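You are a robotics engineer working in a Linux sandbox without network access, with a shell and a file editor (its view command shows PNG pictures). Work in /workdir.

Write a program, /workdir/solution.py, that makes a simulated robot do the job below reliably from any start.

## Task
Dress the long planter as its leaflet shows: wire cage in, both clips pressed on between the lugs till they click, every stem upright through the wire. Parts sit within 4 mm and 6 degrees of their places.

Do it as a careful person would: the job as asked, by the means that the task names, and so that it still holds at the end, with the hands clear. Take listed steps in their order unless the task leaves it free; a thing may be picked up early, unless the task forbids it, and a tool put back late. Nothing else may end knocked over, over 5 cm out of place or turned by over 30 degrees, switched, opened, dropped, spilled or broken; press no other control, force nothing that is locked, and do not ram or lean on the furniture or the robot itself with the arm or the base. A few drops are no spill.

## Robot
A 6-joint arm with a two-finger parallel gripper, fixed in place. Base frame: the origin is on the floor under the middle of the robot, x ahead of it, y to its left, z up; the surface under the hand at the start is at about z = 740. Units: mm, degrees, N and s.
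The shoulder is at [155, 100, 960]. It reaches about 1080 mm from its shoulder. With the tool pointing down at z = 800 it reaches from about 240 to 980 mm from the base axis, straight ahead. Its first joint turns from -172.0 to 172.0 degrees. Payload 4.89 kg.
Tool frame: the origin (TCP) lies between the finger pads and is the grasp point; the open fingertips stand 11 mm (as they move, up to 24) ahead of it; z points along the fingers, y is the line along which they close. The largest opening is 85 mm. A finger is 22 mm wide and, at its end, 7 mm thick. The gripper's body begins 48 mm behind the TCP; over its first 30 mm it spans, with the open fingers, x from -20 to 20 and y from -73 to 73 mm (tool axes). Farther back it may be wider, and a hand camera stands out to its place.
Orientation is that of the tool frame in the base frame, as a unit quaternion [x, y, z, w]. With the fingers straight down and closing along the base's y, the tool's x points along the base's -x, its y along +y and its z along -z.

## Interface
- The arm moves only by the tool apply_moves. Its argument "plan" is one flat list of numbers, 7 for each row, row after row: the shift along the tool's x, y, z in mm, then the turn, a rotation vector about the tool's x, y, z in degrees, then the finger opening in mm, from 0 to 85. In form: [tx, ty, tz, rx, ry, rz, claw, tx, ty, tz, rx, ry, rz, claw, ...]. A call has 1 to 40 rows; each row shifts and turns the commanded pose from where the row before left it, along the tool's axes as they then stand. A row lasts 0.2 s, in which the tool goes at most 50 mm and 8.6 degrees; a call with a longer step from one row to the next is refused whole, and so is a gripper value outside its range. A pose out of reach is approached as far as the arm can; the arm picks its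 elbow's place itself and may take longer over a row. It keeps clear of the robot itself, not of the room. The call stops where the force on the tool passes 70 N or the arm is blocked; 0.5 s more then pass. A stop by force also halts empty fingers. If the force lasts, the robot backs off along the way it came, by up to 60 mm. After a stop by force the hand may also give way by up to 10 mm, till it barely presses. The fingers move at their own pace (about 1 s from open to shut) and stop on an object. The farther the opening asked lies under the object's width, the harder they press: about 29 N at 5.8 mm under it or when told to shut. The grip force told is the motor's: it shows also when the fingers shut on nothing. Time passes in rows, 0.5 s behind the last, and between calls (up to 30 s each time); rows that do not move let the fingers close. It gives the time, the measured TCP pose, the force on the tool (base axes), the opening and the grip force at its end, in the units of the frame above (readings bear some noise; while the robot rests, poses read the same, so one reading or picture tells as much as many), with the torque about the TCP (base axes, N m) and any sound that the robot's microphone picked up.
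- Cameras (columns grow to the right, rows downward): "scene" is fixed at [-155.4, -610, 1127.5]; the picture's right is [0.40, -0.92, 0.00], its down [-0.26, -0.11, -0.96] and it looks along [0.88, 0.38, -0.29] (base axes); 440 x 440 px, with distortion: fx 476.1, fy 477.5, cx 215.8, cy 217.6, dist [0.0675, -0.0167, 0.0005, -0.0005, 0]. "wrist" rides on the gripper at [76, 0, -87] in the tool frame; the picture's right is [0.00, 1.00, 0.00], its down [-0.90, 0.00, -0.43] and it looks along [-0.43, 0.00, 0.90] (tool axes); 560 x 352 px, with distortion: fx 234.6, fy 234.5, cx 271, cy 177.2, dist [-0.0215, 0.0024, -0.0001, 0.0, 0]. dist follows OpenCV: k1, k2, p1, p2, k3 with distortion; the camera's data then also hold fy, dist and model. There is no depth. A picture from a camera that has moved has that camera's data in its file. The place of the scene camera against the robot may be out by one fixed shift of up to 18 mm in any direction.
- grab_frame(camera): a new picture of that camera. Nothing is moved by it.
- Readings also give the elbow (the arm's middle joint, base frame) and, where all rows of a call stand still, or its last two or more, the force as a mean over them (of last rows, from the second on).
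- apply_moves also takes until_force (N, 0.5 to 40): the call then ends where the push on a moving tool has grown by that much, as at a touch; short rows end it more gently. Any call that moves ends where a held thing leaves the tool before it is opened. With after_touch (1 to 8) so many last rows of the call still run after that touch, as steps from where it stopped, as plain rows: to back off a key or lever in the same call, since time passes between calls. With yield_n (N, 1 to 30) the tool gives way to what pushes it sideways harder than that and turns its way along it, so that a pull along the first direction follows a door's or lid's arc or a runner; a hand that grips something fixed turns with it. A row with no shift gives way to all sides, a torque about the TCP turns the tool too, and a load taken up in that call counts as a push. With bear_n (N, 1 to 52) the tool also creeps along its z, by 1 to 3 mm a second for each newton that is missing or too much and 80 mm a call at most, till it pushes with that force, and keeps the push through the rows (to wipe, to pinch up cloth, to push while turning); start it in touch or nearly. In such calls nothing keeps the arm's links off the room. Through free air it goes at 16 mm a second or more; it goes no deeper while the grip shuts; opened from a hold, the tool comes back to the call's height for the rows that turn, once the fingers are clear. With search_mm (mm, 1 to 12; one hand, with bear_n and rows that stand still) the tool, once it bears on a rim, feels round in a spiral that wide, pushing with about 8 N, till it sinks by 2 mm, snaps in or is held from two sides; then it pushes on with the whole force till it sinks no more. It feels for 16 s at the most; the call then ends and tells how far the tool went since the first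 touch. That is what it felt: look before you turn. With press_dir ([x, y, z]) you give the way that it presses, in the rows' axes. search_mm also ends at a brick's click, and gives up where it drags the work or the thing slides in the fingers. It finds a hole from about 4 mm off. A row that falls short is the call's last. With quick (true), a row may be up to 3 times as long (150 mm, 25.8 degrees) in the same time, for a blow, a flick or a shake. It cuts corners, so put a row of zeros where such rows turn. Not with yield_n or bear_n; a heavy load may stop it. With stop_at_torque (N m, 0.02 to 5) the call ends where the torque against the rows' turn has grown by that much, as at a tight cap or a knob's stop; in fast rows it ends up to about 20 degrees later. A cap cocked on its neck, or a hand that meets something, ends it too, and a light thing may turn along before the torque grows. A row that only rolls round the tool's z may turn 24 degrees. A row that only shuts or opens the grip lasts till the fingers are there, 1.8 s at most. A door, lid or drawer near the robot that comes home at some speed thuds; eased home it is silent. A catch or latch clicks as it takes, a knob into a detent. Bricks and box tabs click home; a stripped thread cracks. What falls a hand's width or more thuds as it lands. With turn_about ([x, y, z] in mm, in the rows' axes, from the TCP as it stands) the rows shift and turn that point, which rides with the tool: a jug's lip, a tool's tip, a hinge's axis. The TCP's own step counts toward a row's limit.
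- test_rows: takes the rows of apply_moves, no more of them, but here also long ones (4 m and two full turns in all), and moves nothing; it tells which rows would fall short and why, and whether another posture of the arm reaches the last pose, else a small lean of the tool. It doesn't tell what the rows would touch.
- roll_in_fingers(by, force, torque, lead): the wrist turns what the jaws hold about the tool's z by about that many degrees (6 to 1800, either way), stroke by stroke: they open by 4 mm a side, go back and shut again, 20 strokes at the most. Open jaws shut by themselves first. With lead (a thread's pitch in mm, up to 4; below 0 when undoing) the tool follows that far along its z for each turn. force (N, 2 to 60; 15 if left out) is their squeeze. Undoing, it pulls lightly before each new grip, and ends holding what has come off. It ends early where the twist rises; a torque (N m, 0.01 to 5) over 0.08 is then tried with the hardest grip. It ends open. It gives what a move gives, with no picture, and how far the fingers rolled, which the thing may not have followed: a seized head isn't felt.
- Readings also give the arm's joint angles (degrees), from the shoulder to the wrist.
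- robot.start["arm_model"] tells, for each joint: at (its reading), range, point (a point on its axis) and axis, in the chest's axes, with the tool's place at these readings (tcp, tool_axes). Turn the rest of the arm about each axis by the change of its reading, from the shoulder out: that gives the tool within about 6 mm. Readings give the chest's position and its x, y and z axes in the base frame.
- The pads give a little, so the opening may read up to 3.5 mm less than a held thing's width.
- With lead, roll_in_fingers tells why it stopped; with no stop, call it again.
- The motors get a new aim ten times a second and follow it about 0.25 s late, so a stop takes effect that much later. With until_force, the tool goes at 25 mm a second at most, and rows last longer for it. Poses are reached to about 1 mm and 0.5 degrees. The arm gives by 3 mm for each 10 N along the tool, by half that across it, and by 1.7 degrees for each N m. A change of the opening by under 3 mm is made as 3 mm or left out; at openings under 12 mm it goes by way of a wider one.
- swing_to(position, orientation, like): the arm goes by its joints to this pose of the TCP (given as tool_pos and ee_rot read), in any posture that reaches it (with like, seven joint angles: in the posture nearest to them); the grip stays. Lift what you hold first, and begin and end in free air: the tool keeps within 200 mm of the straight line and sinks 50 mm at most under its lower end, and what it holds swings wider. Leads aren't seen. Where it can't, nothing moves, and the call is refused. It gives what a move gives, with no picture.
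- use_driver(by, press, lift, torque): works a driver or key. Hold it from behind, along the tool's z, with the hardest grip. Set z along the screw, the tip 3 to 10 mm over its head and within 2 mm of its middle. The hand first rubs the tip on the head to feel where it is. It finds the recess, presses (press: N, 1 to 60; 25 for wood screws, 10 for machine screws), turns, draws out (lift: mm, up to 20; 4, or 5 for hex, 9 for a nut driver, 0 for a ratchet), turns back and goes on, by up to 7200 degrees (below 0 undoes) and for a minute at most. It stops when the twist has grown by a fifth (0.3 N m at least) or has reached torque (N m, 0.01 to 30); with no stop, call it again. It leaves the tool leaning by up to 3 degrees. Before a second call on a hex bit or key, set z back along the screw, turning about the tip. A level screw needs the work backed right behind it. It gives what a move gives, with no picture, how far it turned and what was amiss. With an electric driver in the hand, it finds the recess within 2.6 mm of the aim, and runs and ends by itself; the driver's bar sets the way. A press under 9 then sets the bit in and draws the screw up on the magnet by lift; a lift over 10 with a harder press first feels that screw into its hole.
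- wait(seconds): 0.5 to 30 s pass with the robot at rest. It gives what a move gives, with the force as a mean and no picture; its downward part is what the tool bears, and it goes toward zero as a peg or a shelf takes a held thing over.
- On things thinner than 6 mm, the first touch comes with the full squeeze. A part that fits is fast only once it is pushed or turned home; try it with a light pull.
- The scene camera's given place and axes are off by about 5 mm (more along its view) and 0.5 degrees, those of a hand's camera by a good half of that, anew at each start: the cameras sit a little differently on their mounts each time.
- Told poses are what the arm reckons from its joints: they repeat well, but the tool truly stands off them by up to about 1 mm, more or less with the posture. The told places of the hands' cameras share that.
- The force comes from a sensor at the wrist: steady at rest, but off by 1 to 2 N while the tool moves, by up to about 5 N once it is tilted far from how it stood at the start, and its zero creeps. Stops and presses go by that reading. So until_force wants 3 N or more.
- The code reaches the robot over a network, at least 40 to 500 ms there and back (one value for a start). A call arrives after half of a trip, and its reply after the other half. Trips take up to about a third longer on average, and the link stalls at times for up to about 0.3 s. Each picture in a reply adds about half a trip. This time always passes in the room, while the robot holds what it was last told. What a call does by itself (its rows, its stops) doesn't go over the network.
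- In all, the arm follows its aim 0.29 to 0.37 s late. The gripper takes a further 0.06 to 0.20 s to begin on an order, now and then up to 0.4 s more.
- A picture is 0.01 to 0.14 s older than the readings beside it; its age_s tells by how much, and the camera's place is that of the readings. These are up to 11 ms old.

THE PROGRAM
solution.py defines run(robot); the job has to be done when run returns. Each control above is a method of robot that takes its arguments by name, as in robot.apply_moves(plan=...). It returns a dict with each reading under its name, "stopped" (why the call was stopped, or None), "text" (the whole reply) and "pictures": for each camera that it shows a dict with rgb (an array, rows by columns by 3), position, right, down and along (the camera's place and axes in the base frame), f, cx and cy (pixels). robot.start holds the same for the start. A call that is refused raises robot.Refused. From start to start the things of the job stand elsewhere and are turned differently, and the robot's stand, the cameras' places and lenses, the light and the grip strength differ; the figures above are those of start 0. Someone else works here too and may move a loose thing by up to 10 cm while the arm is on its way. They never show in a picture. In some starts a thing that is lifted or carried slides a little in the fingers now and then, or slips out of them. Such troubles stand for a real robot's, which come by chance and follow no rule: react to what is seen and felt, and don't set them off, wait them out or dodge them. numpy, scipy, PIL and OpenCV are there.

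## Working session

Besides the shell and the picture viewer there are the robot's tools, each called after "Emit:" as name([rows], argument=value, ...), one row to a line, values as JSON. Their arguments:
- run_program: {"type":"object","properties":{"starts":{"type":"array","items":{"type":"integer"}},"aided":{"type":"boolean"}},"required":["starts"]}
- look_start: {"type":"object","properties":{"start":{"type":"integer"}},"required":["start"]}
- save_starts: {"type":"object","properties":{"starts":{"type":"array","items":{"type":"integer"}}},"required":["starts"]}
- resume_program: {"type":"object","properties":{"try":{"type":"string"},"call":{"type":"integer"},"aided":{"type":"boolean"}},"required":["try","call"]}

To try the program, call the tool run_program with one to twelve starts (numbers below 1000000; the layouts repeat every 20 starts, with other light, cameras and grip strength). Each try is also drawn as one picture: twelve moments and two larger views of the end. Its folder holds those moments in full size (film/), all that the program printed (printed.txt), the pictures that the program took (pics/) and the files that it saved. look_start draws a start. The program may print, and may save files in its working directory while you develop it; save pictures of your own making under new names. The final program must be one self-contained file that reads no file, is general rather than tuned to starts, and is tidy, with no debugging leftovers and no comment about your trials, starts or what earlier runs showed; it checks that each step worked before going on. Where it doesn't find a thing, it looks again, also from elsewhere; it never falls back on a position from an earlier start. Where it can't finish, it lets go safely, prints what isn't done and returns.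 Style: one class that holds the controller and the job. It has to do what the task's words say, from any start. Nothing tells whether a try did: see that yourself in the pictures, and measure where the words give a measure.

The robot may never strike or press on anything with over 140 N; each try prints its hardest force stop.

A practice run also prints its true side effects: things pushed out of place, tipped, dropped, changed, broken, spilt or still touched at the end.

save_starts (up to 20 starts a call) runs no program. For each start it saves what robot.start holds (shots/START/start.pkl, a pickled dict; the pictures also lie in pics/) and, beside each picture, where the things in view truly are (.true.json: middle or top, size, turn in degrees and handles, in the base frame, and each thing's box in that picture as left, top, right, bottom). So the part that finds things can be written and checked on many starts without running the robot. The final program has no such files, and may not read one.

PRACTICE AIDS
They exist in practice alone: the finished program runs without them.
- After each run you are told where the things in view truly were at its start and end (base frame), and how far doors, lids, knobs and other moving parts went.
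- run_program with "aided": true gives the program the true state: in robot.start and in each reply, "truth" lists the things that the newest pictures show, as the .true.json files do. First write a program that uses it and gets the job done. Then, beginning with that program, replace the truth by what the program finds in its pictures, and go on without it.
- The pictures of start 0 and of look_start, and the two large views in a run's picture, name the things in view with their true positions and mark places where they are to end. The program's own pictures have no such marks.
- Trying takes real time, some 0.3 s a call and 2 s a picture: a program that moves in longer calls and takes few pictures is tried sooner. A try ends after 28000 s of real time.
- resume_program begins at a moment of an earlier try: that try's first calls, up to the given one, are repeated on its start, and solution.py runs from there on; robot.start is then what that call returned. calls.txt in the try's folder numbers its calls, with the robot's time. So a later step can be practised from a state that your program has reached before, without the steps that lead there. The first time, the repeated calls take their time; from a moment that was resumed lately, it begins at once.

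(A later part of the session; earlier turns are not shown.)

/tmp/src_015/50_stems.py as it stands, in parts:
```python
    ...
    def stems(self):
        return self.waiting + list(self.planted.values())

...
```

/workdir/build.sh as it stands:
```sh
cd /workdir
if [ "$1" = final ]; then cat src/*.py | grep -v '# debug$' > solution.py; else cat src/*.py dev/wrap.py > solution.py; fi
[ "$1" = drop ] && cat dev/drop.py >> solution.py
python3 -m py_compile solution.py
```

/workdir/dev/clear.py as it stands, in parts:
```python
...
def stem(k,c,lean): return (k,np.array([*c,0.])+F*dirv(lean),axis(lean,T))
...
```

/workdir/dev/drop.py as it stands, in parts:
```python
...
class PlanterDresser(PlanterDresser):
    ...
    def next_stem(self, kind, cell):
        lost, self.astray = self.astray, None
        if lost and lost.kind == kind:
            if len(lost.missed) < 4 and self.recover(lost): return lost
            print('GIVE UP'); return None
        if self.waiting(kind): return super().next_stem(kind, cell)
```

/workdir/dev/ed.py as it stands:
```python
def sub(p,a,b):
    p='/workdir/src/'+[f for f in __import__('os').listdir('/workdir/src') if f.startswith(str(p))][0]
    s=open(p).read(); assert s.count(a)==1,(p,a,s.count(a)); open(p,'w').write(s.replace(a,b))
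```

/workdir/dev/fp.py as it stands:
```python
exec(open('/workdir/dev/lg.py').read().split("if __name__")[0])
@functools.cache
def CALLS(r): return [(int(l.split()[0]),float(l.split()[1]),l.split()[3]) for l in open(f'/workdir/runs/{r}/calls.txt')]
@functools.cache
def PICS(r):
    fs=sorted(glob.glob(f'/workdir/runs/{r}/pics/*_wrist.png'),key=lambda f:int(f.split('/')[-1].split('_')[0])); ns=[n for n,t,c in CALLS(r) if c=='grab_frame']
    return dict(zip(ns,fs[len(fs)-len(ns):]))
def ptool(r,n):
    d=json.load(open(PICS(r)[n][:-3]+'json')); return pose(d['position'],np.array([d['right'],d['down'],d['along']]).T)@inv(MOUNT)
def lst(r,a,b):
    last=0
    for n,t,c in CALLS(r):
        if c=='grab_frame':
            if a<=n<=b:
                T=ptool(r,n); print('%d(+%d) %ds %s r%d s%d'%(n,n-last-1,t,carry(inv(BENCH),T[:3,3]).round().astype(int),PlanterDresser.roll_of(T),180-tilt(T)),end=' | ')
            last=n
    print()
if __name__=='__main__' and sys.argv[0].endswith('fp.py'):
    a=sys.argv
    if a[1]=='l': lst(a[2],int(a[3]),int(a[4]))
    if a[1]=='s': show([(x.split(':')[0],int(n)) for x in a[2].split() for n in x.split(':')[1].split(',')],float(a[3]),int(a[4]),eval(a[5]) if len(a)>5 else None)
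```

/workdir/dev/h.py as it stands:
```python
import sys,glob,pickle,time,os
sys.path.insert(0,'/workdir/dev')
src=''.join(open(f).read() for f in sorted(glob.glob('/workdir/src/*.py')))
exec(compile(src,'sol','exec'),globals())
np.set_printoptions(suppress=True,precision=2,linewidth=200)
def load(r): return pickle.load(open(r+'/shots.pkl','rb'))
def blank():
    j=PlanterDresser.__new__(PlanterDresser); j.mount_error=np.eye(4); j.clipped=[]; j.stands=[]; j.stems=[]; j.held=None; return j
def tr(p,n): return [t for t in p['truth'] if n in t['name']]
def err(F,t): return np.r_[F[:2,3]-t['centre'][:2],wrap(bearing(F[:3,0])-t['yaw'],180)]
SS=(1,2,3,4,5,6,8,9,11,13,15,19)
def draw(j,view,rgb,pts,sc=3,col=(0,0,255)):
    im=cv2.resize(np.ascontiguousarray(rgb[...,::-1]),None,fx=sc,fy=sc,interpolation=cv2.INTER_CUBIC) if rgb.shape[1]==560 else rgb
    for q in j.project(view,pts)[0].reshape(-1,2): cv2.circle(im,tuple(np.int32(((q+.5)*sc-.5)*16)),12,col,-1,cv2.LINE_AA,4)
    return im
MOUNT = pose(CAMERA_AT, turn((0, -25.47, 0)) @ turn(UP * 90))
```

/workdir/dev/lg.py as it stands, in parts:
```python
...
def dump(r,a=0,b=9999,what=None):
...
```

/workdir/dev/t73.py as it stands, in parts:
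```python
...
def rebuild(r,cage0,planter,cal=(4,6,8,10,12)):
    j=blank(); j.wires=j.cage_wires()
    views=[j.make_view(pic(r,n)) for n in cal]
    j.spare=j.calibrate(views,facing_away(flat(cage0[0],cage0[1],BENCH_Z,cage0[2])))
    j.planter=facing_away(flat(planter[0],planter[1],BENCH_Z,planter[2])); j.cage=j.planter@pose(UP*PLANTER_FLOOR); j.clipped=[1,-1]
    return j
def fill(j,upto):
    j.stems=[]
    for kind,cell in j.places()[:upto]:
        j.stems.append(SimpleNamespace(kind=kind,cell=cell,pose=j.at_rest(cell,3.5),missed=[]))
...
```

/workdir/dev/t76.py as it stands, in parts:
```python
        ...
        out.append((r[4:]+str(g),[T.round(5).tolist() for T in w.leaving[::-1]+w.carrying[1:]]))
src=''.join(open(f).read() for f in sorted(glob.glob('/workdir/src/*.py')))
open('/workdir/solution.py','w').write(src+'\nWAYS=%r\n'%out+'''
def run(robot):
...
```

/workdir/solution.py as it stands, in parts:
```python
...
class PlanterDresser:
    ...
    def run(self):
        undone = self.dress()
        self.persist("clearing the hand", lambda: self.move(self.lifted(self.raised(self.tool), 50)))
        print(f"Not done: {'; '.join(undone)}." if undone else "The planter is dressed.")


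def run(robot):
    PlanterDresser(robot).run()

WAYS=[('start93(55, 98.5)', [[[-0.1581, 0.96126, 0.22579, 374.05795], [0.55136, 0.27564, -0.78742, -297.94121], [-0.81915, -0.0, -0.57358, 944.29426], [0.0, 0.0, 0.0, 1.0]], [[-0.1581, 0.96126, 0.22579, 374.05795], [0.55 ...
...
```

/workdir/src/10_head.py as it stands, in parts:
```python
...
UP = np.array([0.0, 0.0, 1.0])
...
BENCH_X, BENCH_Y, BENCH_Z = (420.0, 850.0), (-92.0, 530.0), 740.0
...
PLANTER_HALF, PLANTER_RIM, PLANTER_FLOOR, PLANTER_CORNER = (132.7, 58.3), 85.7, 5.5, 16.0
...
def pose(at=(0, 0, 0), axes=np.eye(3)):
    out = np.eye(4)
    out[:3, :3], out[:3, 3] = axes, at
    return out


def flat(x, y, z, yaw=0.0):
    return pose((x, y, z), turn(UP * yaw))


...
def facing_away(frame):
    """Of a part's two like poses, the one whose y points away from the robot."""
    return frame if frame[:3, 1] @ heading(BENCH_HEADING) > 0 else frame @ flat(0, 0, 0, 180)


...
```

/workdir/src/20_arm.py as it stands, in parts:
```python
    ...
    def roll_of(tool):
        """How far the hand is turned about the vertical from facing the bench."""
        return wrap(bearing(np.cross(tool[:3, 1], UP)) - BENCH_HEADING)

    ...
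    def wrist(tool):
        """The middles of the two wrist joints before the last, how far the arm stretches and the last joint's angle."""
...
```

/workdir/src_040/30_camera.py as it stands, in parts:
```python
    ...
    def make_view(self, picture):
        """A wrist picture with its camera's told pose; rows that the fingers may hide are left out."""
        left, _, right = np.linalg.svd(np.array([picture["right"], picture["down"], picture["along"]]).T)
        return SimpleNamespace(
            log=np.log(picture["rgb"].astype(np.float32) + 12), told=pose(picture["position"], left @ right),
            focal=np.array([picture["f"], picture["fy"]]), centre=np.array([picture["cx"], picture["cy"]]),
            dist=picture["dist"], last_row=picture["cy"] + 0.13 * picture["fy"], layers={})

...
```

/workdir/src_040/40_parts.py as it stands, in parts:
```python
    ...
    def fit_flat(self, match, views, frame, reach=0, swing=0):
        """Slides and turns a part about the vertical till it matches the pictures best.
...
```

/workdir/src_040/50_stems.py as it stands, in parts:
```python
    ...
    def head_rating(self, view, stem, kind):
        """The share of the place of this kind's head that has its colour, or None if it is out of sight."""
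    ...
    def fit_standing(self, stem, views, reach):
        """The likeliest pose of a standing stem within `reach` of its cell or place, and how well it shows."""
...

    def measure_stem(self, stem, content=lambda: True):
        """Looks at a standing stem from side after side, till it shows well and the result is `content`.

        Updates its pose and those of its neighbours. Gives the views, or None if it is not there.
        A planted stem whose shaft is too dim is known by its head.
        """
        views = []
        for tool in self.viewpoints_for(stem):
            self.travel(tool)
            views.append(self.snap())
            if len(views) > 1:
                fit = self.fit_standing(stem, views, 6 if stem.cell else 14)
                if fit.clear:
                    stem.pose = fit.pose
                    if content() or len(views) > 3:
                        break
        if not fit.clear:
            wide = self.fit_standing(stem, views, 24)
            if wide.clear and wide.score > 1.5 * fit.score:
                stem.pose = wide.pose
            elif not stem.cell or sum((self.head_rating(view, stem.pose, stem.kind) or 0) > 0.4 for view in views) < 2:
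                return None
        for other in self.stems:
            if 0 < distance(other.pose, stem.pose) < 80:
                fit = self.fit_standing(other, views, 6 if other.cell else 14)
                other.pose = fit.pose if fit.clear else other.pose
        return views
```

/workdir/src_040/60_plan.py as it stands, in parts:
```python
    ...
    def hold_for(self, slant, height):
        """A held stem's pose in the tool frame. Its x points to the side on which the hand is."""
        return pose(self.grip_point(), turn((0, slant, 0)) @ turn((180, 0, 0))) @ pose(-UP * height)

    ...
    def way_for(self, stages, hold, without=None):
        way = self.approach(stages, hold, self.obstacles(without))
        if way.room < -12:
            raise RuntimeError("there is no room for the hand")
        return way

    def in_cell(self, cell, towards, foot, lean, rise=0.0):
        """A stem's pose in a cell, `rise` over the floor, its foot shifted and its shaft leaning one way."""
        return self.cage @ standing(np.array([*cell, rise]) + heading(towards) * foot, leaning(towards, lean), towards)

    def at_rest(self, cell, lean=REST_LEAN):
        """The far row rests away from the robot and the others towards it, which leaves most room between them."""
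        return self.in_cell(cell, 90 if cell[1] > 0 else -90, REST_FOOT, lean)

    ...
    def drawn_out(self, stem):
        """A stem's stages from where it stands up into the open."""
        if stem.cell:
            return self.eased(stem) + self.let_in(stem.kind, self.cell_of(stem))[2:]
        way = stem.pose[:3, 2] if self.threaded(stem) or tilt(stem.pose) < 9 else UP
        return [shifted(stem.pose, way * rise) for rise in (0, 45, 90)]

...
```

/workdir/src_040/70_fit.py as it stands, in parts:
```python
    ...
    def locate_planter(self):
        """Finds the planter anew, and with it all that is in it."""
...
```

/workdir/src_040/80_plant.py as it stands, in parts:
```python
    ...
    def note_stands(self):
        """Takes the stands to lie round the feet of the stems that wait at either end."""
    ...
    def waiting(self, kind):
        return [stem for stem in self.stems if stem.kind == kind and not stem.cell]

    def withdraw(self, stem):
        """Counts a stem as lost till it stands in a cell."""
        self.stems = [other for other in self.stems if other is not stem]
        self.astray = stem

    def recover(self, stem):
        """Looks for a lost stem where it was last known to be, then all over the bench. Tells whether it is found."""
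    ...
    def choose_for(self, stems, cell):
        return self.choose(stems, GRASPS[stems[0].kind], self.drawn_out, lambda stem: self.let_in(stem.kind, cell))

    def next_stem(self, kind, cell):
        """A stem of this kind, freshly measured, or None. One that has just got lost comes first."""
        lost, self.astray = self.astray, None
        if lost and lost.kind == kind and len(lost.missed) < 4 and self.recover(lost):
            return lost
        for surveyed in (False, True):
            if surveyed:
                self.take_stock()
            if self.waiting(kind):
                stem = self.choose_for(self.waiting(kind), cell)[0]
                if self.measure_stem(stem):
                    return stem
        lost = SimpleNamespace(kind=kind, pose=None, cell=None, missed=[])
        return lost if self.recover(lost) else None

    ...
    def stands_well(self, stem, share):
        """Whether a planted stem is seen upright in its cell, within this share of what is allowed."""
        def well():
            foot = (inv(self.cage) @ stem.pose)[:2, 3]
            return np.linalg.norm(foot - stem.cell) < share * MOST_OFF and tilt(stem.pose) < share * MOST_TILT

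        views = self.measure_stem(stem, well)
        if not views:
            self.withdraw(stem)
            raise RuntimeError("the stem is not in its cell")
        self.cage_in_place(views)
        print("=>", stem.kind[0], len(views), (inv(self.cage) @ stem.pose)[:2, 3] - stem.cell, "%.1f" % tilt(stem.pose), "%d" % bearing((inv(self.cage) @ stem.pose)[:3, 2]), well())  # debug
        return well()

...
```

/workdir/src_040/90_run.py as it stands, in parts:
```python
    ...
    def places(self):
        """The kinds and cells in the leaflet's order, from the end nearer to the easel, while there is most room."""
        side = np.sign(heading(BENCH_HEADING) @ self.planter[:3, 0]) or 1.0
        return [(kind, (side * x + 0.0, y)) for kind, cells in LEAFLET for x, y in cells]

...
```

```bash
cd /workdir; cat > dev/t77.py <<'E'
exec(open('/workdir/dev/h.py').read())
import json
KINDS={'dahlia':'dahlia','orange':'orange','sprig':'sprig','white':'white','red rose':'red'}
out=[]
for lay in map(int,sys.argv[1:]):
    th={}
    T=json.load(open(f'/workdir/shots/{lay}/pics/000_scene.true.json'))['things']
    j=blank(); p=[t for t in T if 'planter' in t['name']][0]
    j.planter=facing_away(flat(*p['centre'][:2],BENCH_Z,p['yaw'])); j.cage=j.planter@pose(UP*PLANTER_FLOOR); j.clipped=[1,-1]
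    for t in T:
        for k,v in KINDS.items():
            if k in t['name']: j.stems.append(SimpleNamespace(kind=v,cell=None,pose=flat(*t['centre'][:2],745),missed=[]))
    j.note_stands(); o='%d n%d:'%(lay,len(j.stems))
    for kind,cell in j.places():
        if not j.waiting(kind): continue
        s,g,rooms=j.choose_for(j.waiting(kind),cell)
        w=j.way_for(j.drawn_out(s),j.hold_for(*g),s)
        P=w.leaving[::-1]+w.carrying[1:]; st=min(j.wrist(T)[1] for T in P); rolls=[j.roll_of(T) for T in P]
        if st<200 or min(rooms)<2:
            o+=' %s%s rooms%s st%d dr%d;'%(kind[0],g[0],np.round(rooms).astype(int),st,np.abs(np.diff(rolls)).max())
            if st<200: out.append(('%d%s'%(lay,kind[0]),[T.round(5).tolist() for T in P]))
        s.cell,s.pose=cell,j.at_rest(cell,3.5)
    print(o,flush=True)
pickle.dump(out,open('/tmp/ways%s.pkl'%sys.argv[1],'wb'))
E
(python3 dev/t77.py 0 1 2 3 4 5 6 7 8 9 > /tmp/a.txt &  python3 dev/t77.py 10 11 12 13 14 15 16 17 18 19 > /tmp/b.txt; wait); cat /tmp/a.txt /tmp/b.txt
```

```text
0 n13:
1 n13: r55 rooms[31  5] st186 dr10;
2 n13:
3 n13: r55 rooms[30  6] st186 dr14;
4 n13: w45 rooms[20  1] st658 dr0; r55 rooms[31  6] st186 dr10;
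5 n13: r55 rooms[30  6] st188 dr14;
6 n13:
7 n13:
8 n13:
9 n13:
10 n13: r55 rooms[30  6] st186 dr12;
11 n13:
12 n13:
13 n13: r55 rooms[31  6] st186 dr13; r65 rooms[41  7] st191 dr22;
14 n13: r55 rooms[31  5] st187 dr2;
15 n13: r55 rooms[30  6] st186 dr14;
16 n13:
17 n13:
18 n13: r55 rooms[29  6] st190 dr0;
19 n13: r55 rooms[28  6] st187 dr6;
```

```bash
cd /workdir; python3 - <<'E'
import pickle,glob
out=pickle.load(open('/tmp/ways0.pkl','rb'))+pickle.load(open('/tmp/ways10.pkl','rb'))
s=open('solution.py').read()
tail=s[s.index('\ndef run(robot):\n    j=PlanterDresser'):]
src=''.join(open(f).read() for f in sorted(glob.glob('/workdir/src/*.py')))
open('solution.py','w').write(src+'\nWAYS=%r\n'%out+tail)
E
```

```text
(no output)
```

Emit:
run_program(starts=[13], aided=true)

```text
start 13: the program ran to its end; ended at 30 s after 23 calls; force stops 0; side effects: none; picture: runs/042_start13/film.png
truly, at the start (base frame, mm): long planter middle [612.0, -322.0, 783.0], turned -134.0 degrees; wire cage middle [505.0, -199.0, 790.0], turned -138.0 degrees; tall pink dahlia middle [752.0, -101.0, 845.0], turned -140.0 degrees; tall orange ranunculus middle [793.0, -150.0, 833.0], turned -140.0 degrees; tall orange ranunculus middle [411.0, -470.0, 833.0], turned -136.0 degrees; tall green sprig middle [836.0, -202.0, 845.0], turned -140.0 degrees; tall green sprig middle [458.0, -518.0, 845.0], turned -136.0 degrees; short white ranunculus middle [803.0, -255.0, 819.0], turned -140.0 degrees; short white ranunculus middle [515.0, -489.0, 819.0], turned -136.0 degrees; short white ranunculus middle [766.0, -210.0, 819.0], turned -140.0 degrees; short white ranunculus middle [475.0, -448.0, 819.0], turned -136.0 degrees; short red rose middle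 [729.0, -165.0, 813.0], turned -140.0 degrees; short red rose middle [434.0, -406.0, 813.0], turned -136.0 degrees; short red rose middle [691.0, -121.0, 813.0], turned -140.0 degrees; short red rose middle [393.0, -364.0, 813.0], turned -136.0 degrees; rim clip middle [659.0, -44.0, 756.0], turned -40.0 degrees
truly, at the end (base frame, mm): long planter middle [612.0, -322.0, 783.0], turned -134.0 degrees; wire cage middle [505.0, -199.0, 790.0], turned -138.0 degrees; tall pink dahlia middle [752.0, -101.0, 845.0], turned -140.0 degrees; tall orange ranunculus middle [793.0, -150.0, 833.0], turned -140.0 degrees; tall orange ranunculus middle [411.0, -470.0, 833.0], turned -136.0 degrees; tall green sprig middle [836.0, -202.0, 845.0], turned -140.0 degrees; tall green sprig middle [458.0, -518.0, 845.0], turned -136.0 degrees; short white ranunculus middle [803.0, -255.0, 819.0], turned -140.0 degrees; short white ranunculus middle [515.0, -489.0, 819.0], turned -136.0 degrees; short white ranunculus middle [766.0, -210.0, 819.0], turned -140.0 degrees; short white ranunculus middle [475.0, -448.0, 819.0], turned -136.0 degrees; short red rose middle [729.0, -165.0, 813.0], turned -140.0 degrees; short red rose middle [434.0, -406.0, 813.0], turned -136.0 degrees; short red rose middle [691.0, -121.0, 813.0], turned -140.0 degrees; short red rose middle [393.0, -364.0, 813.0], turned -136.0 degrees; rim clip middle [659.0, -44.0, 756.0], turned -40.0 degrees
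1r 15 every row is in reach
3r 15 every row is in reach
4r 15 every row is in reach
5r 15 every row is in reach
10r 15 every row is in reach
13r 15 every row is in reach
13r 17 every row is in reach
14r 14 every row is in reach
15r 15 every row is in reach
18r 14 every row is in reach
19r 14 every row is in reach
```

```bash
cd /workdir; cat > /tmp/e3.py <<'E'
exec(open('/workdir/dev/ed.py').read())
sub(50,'''    def measure_stem(self, stem, content=lambda: True):
''','''    def known_by_head(self, stem, views, fitted):
        """Whether two views show a planted stem's head: where it was, as fitted, or at some lean. Takes that pose."""
        def shown(trial):
            return sorted(self.head_rating(view, trial, stem.kind) or 0 for view in views)[-2]

        leans = [self.in_cell(stem.cell, towards, 0, 4) for towards in range(0, 360, 45)]
        for trial in (stem.pose, fitted, max(leans, key=shown)):
            if shown(trial) > 0.4:
                stem.pose = trial
                return True
        return False

    def measure_stem(self, stem, content=lambda: True):
''')
sub(50,'''            elif not stem.cell or sum((self.head_rating(view, stem.pose, stem.kind) or 0) > 0.4 for view in views) < 2:
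''','''            elif not (stem.cell and self.known_by_head(stem, views, fit.pose)):
''')
sub(80,'''        if lost and lost.kind == kind and len(lost.missed) < 4 and self.recover(lost):
            return lost
''','''        if lost and lost.kind == kind:
            planted = lost.cell == cell
            if len(lost.missed) < 4 and self.recover(lost):
                return lost
            if planted:
                # It may still stand there unseen, so no other stem is brought to its cell.
                lost.pose, lost.cell = self.at_rest(cell, 3.5), cell
                self.stems.append(lost)
                return None
''')
sub(80,'''        views = self.measure_stem(stem, well)
        if not views:
            self.withdraw(stem)
''','''        views = self.measure_stem(stem, well)
        if not views:
            self.locate_planter()
            views = self.measure_stem(stem, well)
        if not views:
            self.withdraw(stem)
''')
E
python3 /tmp/e3.py; cat > dev/t78.py <<'E'
exec(open('/workdir/dev/t73.py').read())
r='040_start98'
j=rebuild(r,(517,-204,-136),(628,-300,-140)); fill(j,12)
views=[j.make_view(pic(r,n)) for n in (339,342,344,346,348)]
j.cage=j.fit_flat(j.cage_match,views,j.cage)[0]
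s=j.stems[-1]; f=j.fit_standing(s,views,6)
print([round(j.head_rating(v,f.pose,'red'),2) for v in views])
for t in range(0,360,45): print(t,[round(float(j.head_rating(v,j.in_cell(s.cell,t,0,4),'red')),2) for v in views])
print(j.known_by_head(s,views,f.pose))
s=SimpleNamespace(kind='red',cell=(67.5,-39.),pose=j.at_rest((67.5,-39.),3.5)); print('empty cell',j.known_by_head(s,views,s.pose))
E
python3 dev/t78.py
```

```text
[np.float64(0.76), np.float64(0.53), np.float64(0.94), np.float64(0.82), np.float64(0.82)]
0 [0.82, 0.65, 0.76, 0.76, 0.65]
45 [0.71, 0.47, 0.94, 0.82, 0.88]
90 [0.41, 0.47, 0.76, 0.82, 0.88]
135 [0.24, 0.47, 0.41, 0.53, 0.53]
180 [0.12, 0.12, 0.12, 0.18, 0.24]
225 [0.12, 0.06, 0.06, 0.06, 0.18]
270 [0.24, 0.29, 0.18, 0.18, 0.12]
315 [0.47, 0.53, 0.35, 0.47, 0.29]
True
empty cell False
```

```bash
cd /workdir; cat dev/t52.py; python3 dev/t52.py 039_start1 039_start2 039_start6 039_start8 039_start13 039_start19 2>&1 | cut -c1-400
```

```text
# final true state against the leaflet (aided runs)
exec(open('/workdir/dev/t48.py').read().split("if __name__")[0])
for r in sys.argv[1:]:
    L=LOG(r); last={}
    tt=[e['truth'] for e in L if e['truth']]
    T=max(tt[-6:],key=len)
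    P=next(t for t in T if 'planter' in t['name']); F=facing_away(flat(*P['centre'][:2],740,P['yaw']))
    o=[]
    for t in T:
        c=carry(inv(F),t['centre']); k=kind_of(t)
        if k:
            cell=min((c_ for kk,cs in LEAFLET if kk==k for c_ in cs),key=lambda x:np.linalg.norm(c[:2]-x))
            o.append('%s%.0f/%d'%(k[0],np.linalg.norm(c[:2]-cell),t['tilt']))
        elif 'cage' in t['name']: o.append('CAGE%.1f'%np.linalg.norm(c[:2]))
        elif 'clip' in t['name']: o.append('CLIP%.1f,%.1f,%d'%(abs(c[0])-CLIP_X,c[1],t['centre'][2]))
    print(r[-2:],' '.join(o))
t1 CAGE1.4 d5/3 o5/3 o4/2 s6/3 s3/2 w153/3 w289/81 w169/2 w177/3 r132/2 r121/3 r160/3 r136/3 CLIP-0.2,0.2,831
t2 CAGE1.4 d6/2 o5/3 o7/2 s132/86 s106/87 w167/3 w188/2 w158/3 w183/3 r115/3 r150/3 r122/3 r160/3 CLIP-0.5,0.0,831
t6 CAGE1.0 d25/64 o6/6 o7/8 s5/8 s8/8 w4/4 w118/18 w6/4 w195/3 r138/3 r130/3 r165/3 r133/3 CLIP0.2,-0.1,831
t8 CAGE0.0 d578/83 o5/3 o6/1 s4/4 s4/3 w168/3 w150/84 w187/3 w188/3 r155/3 r138/3 r185/3 r157/3 CLIP-0.3,0.2,831
13 CAGE1.0 d5/2 o4/5 o5/3 s56/66 s137/120 w167/3 w165/3 w165/3 w166/3 r127/3 r121/3 r139/3 r146/3 CLIP-0.5,-0.4,831
19 CAGE0.0 d6/3 o5/2 o5/4 s9/2 s5/3 w171/3 w4/2 w157/3 w131/85 r121/3 r150/2 r121/3 r180/3 CLIP-0.3,-0.2,831
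```

```bash
cd /workdir; sh build.sh final; awk 'length>120' solution.py; grep -c debug solution.py; tail -3 solution.py; cp solution.py final_043.py; rm -rf src_043; cp -r src src_043
```

```text
0

def run(robot):
    PlanterDresser(robot).run()
```

Emit:
run_program(starts=[103,104,105,106,107,108,109,110,111,112], aided=false)

```text
start 103: the program ran to its end; ended at 1184 s after 415 calls; force stops 0; side effects: none; picture: runs/043_start103/film.png
truly, at the start (base frame, mm): long planter middle [642.0, -338.0, 783.0], turned -123.0 degrees; wire cage middle [515.0, -207.0, 790.0], turned -136.0 degrees; tall pink dahlia middle [722.0, -47.0, 845.0], turned -130.0 degrees; tall orange ranunculus middle [771.0, -88.0, 833.0], turned -130.0 degrees; tall orange ranunculus middle [423.0, -489.0, 833.0], turned -131.0 degrees; tall green sprig middle [823.0, -132.0, 845.0], turned -130.0 degrees; tall green sprig middle [474.0, -534.0, 845.0], turned -131.0 degrees; short white ranunculus middle [799.0, -189.0, 819.0], turned -130.0 degrees; short white ranunculus middle [528.0, -500.0, 819.0], turned -131.0 degrees; short white ranunculus middle [755.0, -152.0, 819.0], turned -130.0 degrees; short white ranunculus middle [484.0, -462.0, 819.0], turned -131.0 degrees; short red rose middle [710.0, -114.0, 813.0], turned -130.0 degrees; short red rose middle [440.0, -424.0, 813.0], turned -131.0 degrees; short red rose middle [666.0, -77.0, 813.0], turned -130.0 degrees; short red rose middle [396.0, -386.0, 813.0], turned -131.0 degrees; rim clip middle [634.0, -25.0, 756.0], turned -48.0 degrees
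truly, at the end (base frame, mm): long planter middle [642.0, -338.0, 783.0], turned -123.0 degrees; wire cage middle [642.0, -336.0, 796.0], turned -122.0 degrees; tall pink dahlia middle [637.0, -333.0, 845.0], turned -130.0 degrees; tall orange ranunculus middle [614.0, -371.0, 833.0], turned -6.0 degrees; tall orange ranunculus middle [662.0, -295.0, 833.0], turned 179.0 degrees; tall green sprig middle [591.0, -409.0, 846.0], turned -90.0 degrees; tall green sprig middle [687.0, -258.0, 846.0], turned -124.0 degrees; short white ranunculus middle [667.0, -379.0, 819.0], turned -155.0 degrees; short white ranunculus middle [691.0, -341.0, 819.0], turned -114.0 degrees; short white ranunculus middle [594.0, -331.0, 819.0], turned -10.0 degrees; short white ranunculus middle [617.0, -295.0, 819.0], turned -99.0 degrees; short red rose middle [643.0, -416.0, 813.0], turned 69.0 degrees; short red rose middle [642.0, -256.0, 813.0], turned -120.0 degrees; short red rose middle [715.0, -302.0, 813.0], turned 146.0 degrees; short red rose middle [569.0, -370.0, 813.0], turned -113.0 degrees; rim clip middle [586.0, -426.0, 831.0], turned -123.0 degrees
The planter is dressed.

start 104: the program ran to its end; ended at 1264 s after 414 calls; force stops 0; side effects: none; picture: runs/043_start104/film.png
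truly, at the start (base frame, mm): long planter middle [641.0, -329.0, 783.0], turned -150.0 degrees; wire cage middle [518.0, -206.0, 790.0], turned -135.0 degrees; tall pink dahlia middle [754.0, -71.0, 845.0], turned -141.0 degrees; tall orange ranunculus middle [794.0, -122.0, 833.0], turned -141.0 degrees; tall orange ranunculus middle [418.0, -496.0, 833.0], turned -138.0 degrees; tall green sprig middle [836.0, -175.0, 845.0], turned -141.0 degrees; tall green sprig middle [464.0, -546.0, 845.0], turned -138.0 degrees; short white ranunculus middle [802.0, -226.0, 819.0], turned -141.0 degrees; short white ranunculus middle [522.0, -520.0, 819.0], turned -138.0 degrees; short white ranunculus middle [766.0, -181.0, 819.0], turned -141.0 degrees; short white ranunculus middle [483.0, -476.0, 819.0], turned -138.0 degrees; short red rose middle [729.0, -135.0, 813.0], turned -141.0 degrees; short red rose middle [444.0, -433.0, 813.0], turned -138.0 degrees; short red rose middle [693.0, -90.0, 813.0], turned -141.0 degrees; short red rose middle [405.0, -390.0, 813.0], turned -138.0 degrees; rim clip middle [651.0, -35.0, 756.0], turned -36.0 degrees
truly, at the end (base frame, mm): long planter middle [641.0, -329.0, 783.0], turned -150.0 degrees; wire cage middle [640.0, -328.0, 796.0], turned -150.0 degrees; tall pink dahlia middle [637.0, -322.0, 845.0], turned -138.0 degrees; tall orange ranunculus middle [675.0, -302.0, 833.0], turned 115.0 degrees; tall orange ranunculus middle [599.0, -347.0, 833.0], turned -57.0 degrees; tall green sprig middle [714.0, -281.0, 846.0], turned -145.0 degrees; tall green sprig middle [569.0, -368.0, 845.0], turned -84.0 degrees; short white ranunculus middle [598.0, -303.0, 819.0], turned -54.0 degrees; short white ranunculus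 middle [682.0, -353.0, 819.0], turned 82.0 degrees; short white ranunculus middle [643.0, -377.0, 819.0], turned 60.0 degrees; short white ranunculus middle [638.0, -279.0, 819.0], turned -64.0 degrees; short red rose middle [718.0, -332.0, 813.0], turned -148.0 degrees; short red rose middle [559.0, -326.0, 813.0], turned -145.0 degrees; short red rose middle [604.0, -400.0, 813.0], turned -73.0 degrees; short red rose middle [676.0, -258.0, 813.0], turned -157.0 degrees; rim clip middle [550.0, -381.0, 831.0], turned -150.0 degrees
The planter is dressed.

start 105: the program ran to its end; ended at 1186 s after 401 calls; force stops 0; side effects: none; picture: runs/043_start105/film.png
truly, at the start (base frame, mm): long planter middle [614.0, -308.0, 783.0], turned -137.0 degrees; wire cage middle [518.0, -206.0, 790.0], turned -135.0 degrees; tall pink dahlia middle [724.0, -76.0, 845.0], turned -134.0 degrees; tall orange ranunculus middle [770.0, -121.0, 833.0], turned -134.0 degrees; tall orange ranunculus middle [435.0, -486.0, 833.0], turned -143.0 degrees; tall green sprig middle [819.0, -169.0, 845.0], turned -134.0 degrees; tall green sprig middle [476.0, -541.0, 845.0], turned -143.0 degrees; short white ranunculus middle [792.0, -224.0, 819.0], turned -134.0 degrees; short white ranunculus middle [536.0, -519.0, 819.0], turned -143.0 degrees; short white ranunculus middle [750.0, -184.0, 819.0], turned -134.0 degrees; short white ranunculus middle [501.0, -473.0, 819.0], turned -143.0 degrees; short red rose middle [708.0, -143.0, 813.0], turned -134.0 degrees; short red rose middle [466.0, -426.0, 813.0], turned -143.0 degrees; short red rose middle [666.0, -103.0, 813.0], turned -134.0 degrees; short red rose middle [431.0, -380.0, 813.0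], turned -143.0 degrees; rim clip middle [646.0, -18.0, 756.0], turned -38.0 degrees
truly, at the end (base frame, mm): long planter middle [614.0, -308.0, 783.0], turned -137.0 degrees; wire cage middle [615.0, -307.0, 796.0], turned -137.0 degrees; tall pink dahlia middle [612.0, -303.0, 845.0], turned -128.0 degrees; tall orange ranunculus middle [645.0, -272.0, 833.0], turned 99.0 degrees; tall orange ranunculus middle [579.0, -334.0, 833.0], turned -11.0 degrees; tall green sprig middle [677.0, -244.0, 845.0], turned 180.0 degrees; tall green sprig middle [547.0, -364.0, 846.0], turned -119.0 degrees; short white ranunculus middle [662.0, -324.0, 819.0], turned -110.0 degrees; short white ranunculus middle [628.0, -354.0, 819.0], turned 84.0 degrees; short white ranunculus middle [602.0, -260.0, 819.0], turned -62.0 degrees; short white ranunculus middle [571.0, -290.0, 819.0], turned -23.0 degrees; short red rose middle [595.0, -385.0, 813.0], turned -8.0 degrees; short red rose middle [536.0, -321.0, 813.0], turned -138.0 degrees; short red rose middle [695.0, -293.0, 813.0], turned 122.0 degrees; short red rose middle [636.0, -229.0, 813.0], turned -166.0 degrees; rim clip middle [537.0, -379.0, 831.0], turned -138.0 degrees
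The planter is dressed.

start 106: the program ran to its end; ended at 1879 s after 565 calls; force stops 0; side effects: none; picture: runs/043_start106/film.png
truly, at the start (base frame, mm): long planter middle [651.0, -316.0, 783.0], turned -128.0 degrees; wire cage middle [511.0, -190.0, 790.0], turned -133.0 degrees; tall pink dahlia middle [739.0, -48.0, 845.0], turned -135.0 degrees; tall orange ranunculus middle [785.0, -94.0, 833.0], turned -135.0 degrees; tall orange ranunculus middle [452.0, -493.0, 833.0], turned -145.0 degrees; tall green sprig middle [833.0, -142.0, 845.0], turned -135.0 degrees; tall green sprig middle [490.0, -549.0, 845.0], turned -145.0 degrees; short white ranunculus middle [805.0, -197.0, 819.0], turned -135.0 degrees; short white ranunculus middle [551.0, -530.0, 819.0], turned -145.0 degrees; short white ranunculus middle [764.0, -156.0, 819.0], turned -135.0 degrees; short white ranunculus middle [518.0, -482.0, 819.0], turned -145.0 degrees; short red rose middle [722.0, -115.0, 813.0], turned -135.0 degrees; short red rose middle [485.0, -434.0, 813.0], turned -145.0 degrees; short red rose middle [681.0, -74.0, 813.0], turned -135.0 degrees; short red rose middle [452.0, -386.0, 813.0], turned -145.0 degrees; rim clip middle [655.0, -29.0, 756.0], turned -42.0 degrees
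truly, at the end (base frame, mm): long planter middle [651.0, -316.0, 783.0], turned -128.0 degrees; wire cage middle [652.0, -315.0, 796.0], turned -129.0 degrees; tall pink dahlia middle [646.0, -311.0, 845.0], turned -132.0 degrees; tall orange ranunculus middle [620.0, -348.0, 833.0], turned -9.0 degrees; tall orange ranunculus middle [676.0, -275.0, 833.0], turned 101.0 degrees; tall green sprig middle [591.0, -379.0, 845.0], turned 21.0 degrees; tall green sprig middle [704.0, -244.0, 846.0], turned -150.0 degrees; short white ranunculus middle [665.0, -354.0, 818.0], turned -17.0 degrees; short white ranunculus middle [699.0, -325.0, 819.0], turned -160.0 degrees; short white ranunculus middle [605.0, -304.0, 819.0], turned 0.0 degrees; short white ranunculus middle [632.0, -270.0, 819.0], turned -44.0 degrees; short red rose middle [643.0, -395.0, 813.0], turned 67.0 degrees; short red rose middle [659.0, -236.0, 813.0], turned -167.0 degrees; short red rose middle [728.0, -289.0, 813.0], turned 131.0 degrees; short red rose middle [577.0, -340.0, 813.0], turned -102.0 degrees; rim clip middle [716.0, -233.0, 831.0], turned 52.0 degrees
the second clip: the clip does not go in between the lugs
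Not done: the white stem at 22.5, 39.

start 107: the program ran to its end; ended at 1611 s after 488 calls; force stops 0; side effects: none; picture: runs/043_start107/film.png
truly, at the start (base frame, mm): long planter middle [650.0, -312.0, 783.0], turned -135.0 degrees; wire cage middle [522.0, -207.0, 790.0], turned -134.0 degrees; tall pink dahlia middle [744.0, -56.0, 845.0], turned -139.0 degrees; tall orange ranunculus middle [786.0, -104.0, 833.0], turned -139.0 degrees; tall orange ranunculus middle [476.0, -496.0, 833.0], turned -141.0 degrees; tall green sprig middle [830.0, -156.0, 845.0], turned -139.0 degrees; tall green sprig middle [518.0, -549.0, 845.0], turned -141.0 degrees; short white ranunculus middle [797.0, -209.0, 819.0], turned -139.0 degrees; short white ranunculus middle [577.0, -526.0, 819.0], turned -141.0 degrees; short white ranunculus middle [760.0, -165.0, 819.0], turned -139.0 degrees; short white ranunculus middle [541.0, -480.0, 819.0], turned -141.0 degrees; short red rose middle [722.0, -121.0, 813.0], turned -139.0 degrees; short red rose middle [505.0, -435.0, 813.0], turned -141.0 degrees; short red rose middle [684.0, -77.0, 813.0], turned -139.0 degrees; short red rose middle [468.0, -390.0, 813.0], turned -141.0 degrees; rim clip middle [640.0, 0.0, 756.0], turned -52.0 degrees
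truly, at the end (base frame, mm): long planter middle [650.0, -312.0, 783.0], turned -135.0 degrees; wire cage middle [650.0, -311.0, 796.0], turned -135.0 degrees; tall pink dahlia middle [645.0, -309.0, 845.0], turned -135.0 degrees; tall orange ranunculus middle [676.0, -281.0, 833.0], turned 110.0 degrees; tall orange ranunculus middle [620.0, -338.0, 833.0], turned -16.0 degrees; tall green sprig middle [715.0, -257.0, 845.0], turned -130.0 degrees; tall green sprig middle [590.0, -370.0, 845.0], turned -130.0 degrees; short white ranunculus middle [637.0, -273.0, 819.0], turned -110.0 degrees; short white ranunculus middle [665.0, -358.0, 819.0], turned 74.0 degrees; short white ranunculus middle [698.0, -322.0, 819.0], turned -34.0 degrees; short white ranunculus middle [603.0, -296.0, 819.0], turned 5.0 degrees; short red rose middle [729.0, -295.0, 813.0], turned 42.0 degrees; short red rose middle [571.0, -328.0, 813.0], turned -146.0 degrees; short red rose middle [632.0, -390.0, 813.0], turned -23.0 degrees; short red rose middle [667.0, -234.0, 813.0], turned -147.0 degrees; rim clip middle [576.0, -386.0, 831.0], turned -136.0 degrees
the white stem at -22.5, 39: the arm was stopped: stopped in row 11: the held thing left the tool; the commanded pose is now the measured one
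The planter is dressed.

start 108: the program ran to its end; ended at 1336 s after 436 calls; force stops 0; side effects: none; picture: runs/043_start108/film.png
truly, at the start (base frame, mm): long planter middle [628.0, -322.0, 783.0], turned -125.0 degrees; wire cage middle [527.0, -203.0, 790.0], turned -134.0 degrees; tall pink dahlia middle [738.0, -46.0, 845.0], turned -142.0 degrees; tall orange ranunculus middle [778.0, -96.0, 833.0], turned -142.0 degrees; tall orange ranunculus middle [419.0, -497.0, 833.0], turned -138.0 degrees; tall green sprig middle [820.0, -150.0, 845.0], turned -142.0 degrees; tall green sprig middle [465.0, -547.0, 845.0], turned -138.0 degrees; short white ranunculus middle [785.0, -201.0, 819.0], turned -142.0 degrees; short white ranunculus middle [522.0, -520.0, 819.0], turned -138.0 degrees; short white ranunculus middle [749.0, -156.0, 819.0], turned -142.0 degrees; short white ranunculus middle [483.0, -477.0, 819.0], turned -138.0 degrees; short red rose middle [713.0, -110.0, 813.0], turned -142.0 degrees; short red rose middle [444.0, -434.0, 813.0], turned -138.0 degrees; short red rose middle [677.0, -64.0, 813.0], turned -142.0 degrees; short red rose middle [405.0, -391.0, 813.0], turned -138.0 degrees; rim clip middle [650.0, -23.0, 756.0], turned -42.0 degrees
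truly, at the end (base frame, mm): long planter middle [628.0, -322.0, 783.0], turned -125.0 degrees; wire cage middle [628.0, -322.0, 796.0], turned -125.0 degrees; tall pink dahlia middle [622.0, -319.0, 845.0], turned -131.0 degrees; tall orange ranunculus middle [598.0, -356.0, 833.0], turned -3.0 degrees; tall orange ranunculus middle [648.0, -281.0, 833.0], turned -174.0 degrees; tall green sprig middle [573.0, -393.0, 846.0], turned -86.0 degrees; tall green sprig middle [676.0, -244.0, 845.0], turned -90.0 degrees; short white ranunculus middle [651.0, -364.0, 819.0], turned -18.0 degrees; short white ranunculus middle [676.0, -328.0, 819.0], turned -138.0 degrees; short white ranunculus middle [579.0, -315.0, 819.0], turned -2.0 degrees; short white ranunculus middle [605.0, -278.0, 819.0], turned -24.0 degrees; short red rose middle [625.0, -402.0, 813.0], turned 64.0 degrees; short red rose middle [630.0, -242.0, 813.0], turned -154.0 degrees; short red rose middle [703.0, -287.0, 813.0], turned 122.0 degrees; short red rose middle [553.0, -352.0, 813.0], turned -121.0 degrees; rim clip middle [567.0, -408.0, 831.0], turned -125.0 degrees
The planter is dressed.

start 109: the program ran to its end; ended at 1275 s after 422 calls; force stops 0; side effects: none; picture: runs/043_start109/film.png
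truly, at the start (base frame, mm): long planter middle [660.0, -334.0, 783.0], turned -146.0 degrees; wire cage middle [505.0, -198.0, 790.0], turned -136.0 degrees; tall pink dahlia middle [724.0, -43.0, 845.0], turned -131.0 degrees; tall orange ranunculus middle [772.0, -85.0, 833.0], turned -131.0 degrees; tall orange ranunculus middle [418.0, -491.0, 833.0], turned -136.0 degrees; tall green sprig middle [824.0, -129.0, 845.0], turned -131.0 degrees; tall green sprig middle [465.0, -540.0, 845.0], turned -136.0 degrees; short white ranunculus middle [800.0, -186.0, 819.0], turned -131.0 degrees; short white ranunculus middle [522.0, -511.0, 819.0], turned -136.0 degrees; short white ranunculus middle [756.0, -149.0, 819.0], turned -131.0 degrees; short white ranunculus middle [482.0, -470.0, 819.0], turned -136.0 degrees; short red rose middle [712.0, -111.0, 813.0], turned -131.0 degrees; short red rose middle [441.0, -428.0, 813.0], turned -136.0 degrees; short red rose middle [668.0, -73.0, 813.0], turned -131.0 degrees; short red rose middle [401.0, -386.0, 813.0], turned -136.0 degrees; rim clip middle [634.0, -22.0, 756.0], turned -44.0 degrees
truly, at the end (base frame, mm): long planter middle [660.0, -334.0, 783.0], turned -146.0 degrees; wire cage middle [660.0, -333.0, 796.0], turned -146.0 degrees; tall pink dahlia middle [656.0, -327.0, 845.0], turned -130.0 degrees; tall orange ranunculus middle [692.0, -309.0, 833.0], turned 124.0 degrees; tall orange ranunculus middle [620.0, -354.0, 833.0], turned -50.0 degrees; tall green sprig middle [732.0, -278.0, 846.0], turned -134.0 degrees; tall green sprig middle [581.0, -384.0, 845.0], turned -79.0 degrees; short white ranunculus middle [666.0, -381.0, 819.0], turned 86.0 degrees; short white ranunculus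 middle [703.0, -356.0, 819.0], turned 86.0 degrees; short white ranunculus middle [616.0, -309.0, 819.0], turned -8.0 degrees; short white ranunculus middle [654.0, -284.0, 819.0], turned -42.0 degrees; short red rose middle [740.0, -331.0, 813.0], turned -146.0 degrees; short red rose middle [579.0, -335.0, 813.0], turned -144.0 degrees; short red rose middle [629.0, -406.0, 813.0], turned -32.0 degrees; short red rose middle [691.0, -259.0, 813.0], turned -149.0 degrees; rim clip middle [573.0, -393.0, 831.0], turned -146.0 degrees
The planter is dressed.

start 110: the program ran to its end; ended at 1194 s after 403 calls; force stops 0; side effects: none; picture: runs/043_start110/film.png
truly, at the start (base frame, mm): long planter middle [652.0, -313.0, 783.0], turned -137.0 degrees; wire cage middle [515.0, -197.0, 790.0], turned -136.0 degrees; tall pink dahlia middle [728.0, -37.0, 845.0], turned -132.0 degrees; tall orange ranunculus middle [776.0, -80.0, 833.0], turned -132.0 degrees; tall orange ranunculus middle [443.0, -468.0, 833.0], turned -134.0 degrees; tall green sprig middle [826.0, -126.0, 845.0], turned -132.0 degrees; tall green sprig middle [492.0, -515.0, 845.0], turned -134.0 degrees; short white ranunculus middle [800.0, -183.0, 819.0], turned -132.0 degrees; short white ranunculus middle [547.0, -485.0, 819.0], turned -134.0 degrees; short white ranunculus middle [757.0, -144.0, 819.0], turned -132.0 degrees; short white ranunculus middle [506.0, -444.0, 819.0], turned -134.0 degrees; short red rose middle [714.0, -104.0, 813.0], turned -132.0 degrees; short red rose middle [464.0, -404.0, 813.0], turned -134.0 degrees; short red rose middle [671.0, -65.0, 813.0], turned -132.0 degrees; short red rose middle [422.0, -363.0, 813.0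], turned -134.0 degrees; rim clip middle [639.0, -15.0, 756.0], turned -40.0 degrees
truly, at the end (base frame, mm): long planter middle [652.0, -313.0, 783.0], turned -137.0 degrees; wire cage middle [652.0, -313.0, 796.0], turned -136.0 degrees; tall pink dahlia middle [648.0, -308.0, 845.0], turned -132.0 degrees; tall orange ranunculus middle [681.0, -277.0, 833.0], turned 123.0 degrees; tall orange ranunculus middle [616.0, -340.0, 833.0], turned -8.0 degrees; tall green sprig middle [715.0, -249.0, 846.0], turned -134.0 degrees; tall green sprig middle [583.0, -368.0, 845.0], turned -2.0 degrees; short white ranunculus middle [638.0, -266.0, 819.0], turned -61.0 degrees; short white ranunculus middle [699.0, -329.0, 819.0], turned 101.0 degrees; short white ranunculus middle [666.0, -360.0, 819.0], turned 74.0 degrees; short white ranunculus middle [606.0, -297.0, 819.0], turned 47.0 degrees; short red rose middle [633.0, -391.0, 813.0], turned -33.0 degrees; short red rose middle [573.0, -329.0, 813.0], turned -119.0 degrees; short red rose middle [729.0, -298.0, 813.0], turned 133.0 degrees; short red rose middle [673.0, -242.0, 813.0], turned -158.0 degrees; rim clip middle [576.0, -385.0, 831.0], turned -137.0 degrees
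The planter is dressed.

start 111: the program ran to its end; ended at 1229 s after 421 calls; force stops 0; side effects: none; picture: runs/043_start111/film.png
truly, at the start (base frame, mm): long planter middle [620.0, -329.0, 783.0], turned -135.0 degrees; wire cage middle [516.0, -191.0, 790.0], turned -135.0 degrees; tall pink dahlia middle [749.0, -122.0, 845.0], turned -132.0 degrees; tall orange ranunculus middle [796.0, -165.0, 833.0], turned -132.0 degrees; tall orange ranunculus middle [424.0, -477.0, 833.0], turned -130.0 degrees; tall green sprig middle [847.0, -211.0, 845.0], turned -132.0 degrees; tall green sprig middle [476.0, -521.0, 845.0], turned -130.0 degrees; short white ranunculus middle [821.0, -267.0, 819.0], turned -132.0 degrees; short white ranunculus middle [530.0, -486.0, 819.0], turned -130.0 degrees; short white ranunculus middle [778.0, -228.0, 819.0], turned -132.0 degrees; short white ranunculus middle [485.0, -449.0, 819.0], turned -130.0 degrees; short red rose middle [735.0, -189.0, 813.0], turned -132.0 degrees; short red rose middle [441.0, -411.0, 813.0], turned -130.0 degrees; short red rose middle [692.0, -150.0, 813.0], turned -132.0 degrees; short red rose middle [396.0, -374.0, 813.0], turned -130.0 degrees; rim clip middle [647.0, -32.0, 756.0], turned -70.0 degrees
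truly, at the end (base frame, mm): long planter middle [620.0, -330.0, 783.0], turned -135.0 degrees; wire cage middle [621.0, -328.0, 796.0], turned -135.0 degrees; tall pink dahlia middle [616.0, -325.0, 845.0], turned -132.0 degrees; tall orange ranunculus middle [648.0, -293.0, 833.0], turned -170.0 degrees; tall orange ranunculus middle [585.0, -357.0, 833.0], turned 4.0 degrees; tall green sprig middle [679.0, -262.0, 845.0], turned -180.0 degrees; tall green sprig middle [557.0, -388.0, 845.0], turned -110.0 degrees; short white ranunculus middle [637.0, -370.0, 819.0], turned 18.0 degrees; short white ranunculus middle [668.0, -343.0, 819.0], turned 110.0 degrees; short white ranunculus middle [605.0, -282.0, 819.0], turned -86.0 degrees; short white ranunculus middle [574.0, -314.0, 819.0], turned 40.0 degrees; short red rose middle [697.0, -304.0, 813.0], turned -145.0 degrees; short red rose middle [542.0, -346.0, 813.0], turned -127.0 degrees; short red rose middle [604.0, -407.0, 813.0], turned -42.0 degrees; short red rose middle [637.0, -250.0, 813.0], turned -143.0 degrees; rim clip middle [546.0, -404.0, 831.0], turned -136.0 degrees
The planter is dressed.

start 112: the program ran to its end; ended at 1606 s after 504 calls; force stops 0; side effects: none; picture: runs/043_start112/film.png
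truly, at the start (base frame, mm): long planter middle [633.0, -330.0, 783.0], turned -143.0 degrees; wire cage middle [505.0, -205.0, 790.0], turned -137.0 degrees; tall pink dahlia middle [728.0, -49.0, 845.0], turned -133.0 degrees; tall orange ranunculus middle [775.0, -93.0, 833.0], turned -133.0 degrees; tall orange ranunculus middle [422.0, -500.0, 833.0], turned -135.0 degrees; tall green sprig middle [824.0, -140.0, 845.0], turned -133.0 degrees; tall green sprig middle [470.0, -549.0, 845.0], turned -135.0 degrees; short white ranunculus middle [798.0, -196.0, 819.0], turned -133.0 degrees; short white ranunculus middle [526.0, -519.0, 819.0], turned -135.0 degrees; short white ranunculus middle [756.0, -156.0, 819.0], turned -133.0 degrees; short white ranunculus middle [486.0, -478.0, 819.0], turned -135.0 degrees; short red rose middle [713.0, -116.0, 813.0], turned -133.0 degrees; short red rose middle [445.0, -436.0, 813.0], turned -135.0 degrees; short red rose middle [671.0, -77.0, 813.0], turned -133.0 degrees; short red rose middle [404.0, -395.0, 813.0], turned -135.0 degrees; rim clip middle [625.0, -23.0, 756.0], turned -41.0 degrees
truly, at the end (base frame, mm): long planter middle [633.0, -330.0, 783.0], turned -143.0 degrees; wire cage middle [633.0, -330.0, 796.0], turned -143.0 degrees; tall pink dahlia middle [631.0, -325.0, 845.0], turned -132.0 degrees; tall orange ranunculus middle [666.0, -299.0, 833.0], turned 118.0 degrees; tall orange ranunculus middle [594.0, -353.0, 833.0], turned -56.0 degrees; tall green sprig middle [703.0, -273.0, 846.0], turned -135.0 degrees; tall green sprig middle [560.0, -379.0, 845.0], turned -72.0 degrees; short white ranunculus middle [642.0, -377.0, 819.0], turned 80.0 degrees; short white ranunculus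 middle [677.0, -351.0, 819.0], turned 84.0 degrees; short white ranunculus middle [589.0, -308.0, 819.0], turned -41.0 degrees; short white ranunculus middle [625.0, -281.0, 819.0], turned -37.0 degrees; short red rose middle [605.0, -404.0, 813.0], turned -45.0 degrees; short red rose middle [552.0, -337.0, 813.0], turned -143.0 degrees; short red rose middle [713.0, -324.0, 813.0], turned 132.0 degrees; short red rose middle [661.0, -254.0, 813.0], turned -155.0 degrees; rim clip middle [549.0, -393.0, 831.0], turned -143.0 degrees
The planter is dressed.
```

```bash
cd /workdir; python3 dev/fp.py l 043_start106 50 565 | tr '|' '\n' | awk '{split($1,a,"[(+)]"); if (a[3]>2) printf "\n%s", $0; else printf " %s", a[1]}'
```

```text
 51 53 55 57 59 61 63 65 67
 71(+3) 225s [694 140 880] r-83 s20 
 79(+7) 246s [735 239 988] r0 s14  81 83 85
 89(+3) 276s [671 338 881] r96 s19 
 116(+26) 335s [736 240 988] r0 s14  118 120 122
 126(+3) 366s [671 336 881] r96 s19 
 138(+11) 395s [735 240 988] r0 s14  140 142
 149(+6) 433s [665 240 989] r0 s44 
 155(+5) 453s [613 174 990] r44 s32  157 159 161
 168(+6) 501s [697 170 984] r114 s48 
 174(+5) 522s [613 126 990] r45 s31  176 178 180
 187(+6) 568s [688 303 985] r-121 s46 
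 193(+5) 591s [603 352 990] r-44 s31  195 197 199
 206(+6) 634s [706 138 983] r139 s45 
 212(+5) 658s [596 202 990] r-29 s32  214 216 218
 225(+6) 705s [658 332 980] r-12 s35 
 231(+5) 726s [593 253 990] r45 s32  233 235 237
 244(+6) 781s [731 235 962] r-116 s45 
 250(+5) 801s [729 333 990] r-90 s32  252 254 256
 263(+6) 852s [619 193 959] r40 s52 
 270(+6) 876s [720 133 990] r135 s32  273 275 277 279
 286(+6) 933s [725 287 961] r-114 s47 
 293(+6) 954s [694 374 990] r-75 s32  295 297 299
 306(+6) 1001s [610 265 959] r-28 s51 
 313(+6) 1024s [636 368 990] r-89 s31  315 318 320 322
 330(+7) 1092s [736 158 953] r109 s64 
 336(+5) 1113s [700 121 991] r59 s20  338 340 342
 349(+6) 1159s [715 330 954] r-92 s64 
 355(+5) 1180s [673 357 991] r-45 s20  357 359 361
 368(+6) 1220s [622 150 949] r28 s73 
 375(+6) 1245s [693 122 991] r134 s19  378 380 382
 389(+6) 1294s [606 314 949] r-19 s73 
 396(+6) 1319s [665 357 990] r-119 s19  399 401 403 405 407 409 411 413 415 417 419 421 423 425 428 430 432
 443(+10) 1472s [720 133 990] r134 s32  446 448 450 452 454 456 458 460 462 464 466
 477(+10) 1582s [766 121 990] r120 s20  479 481 483 485 487 489 491 493 495 497 499 501 503 505 507 509 511 513 515 517 519 521 524 526 529 531 533 535 538 540 542 544 546 548 550 552 554 556 558 560 562 564 
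```

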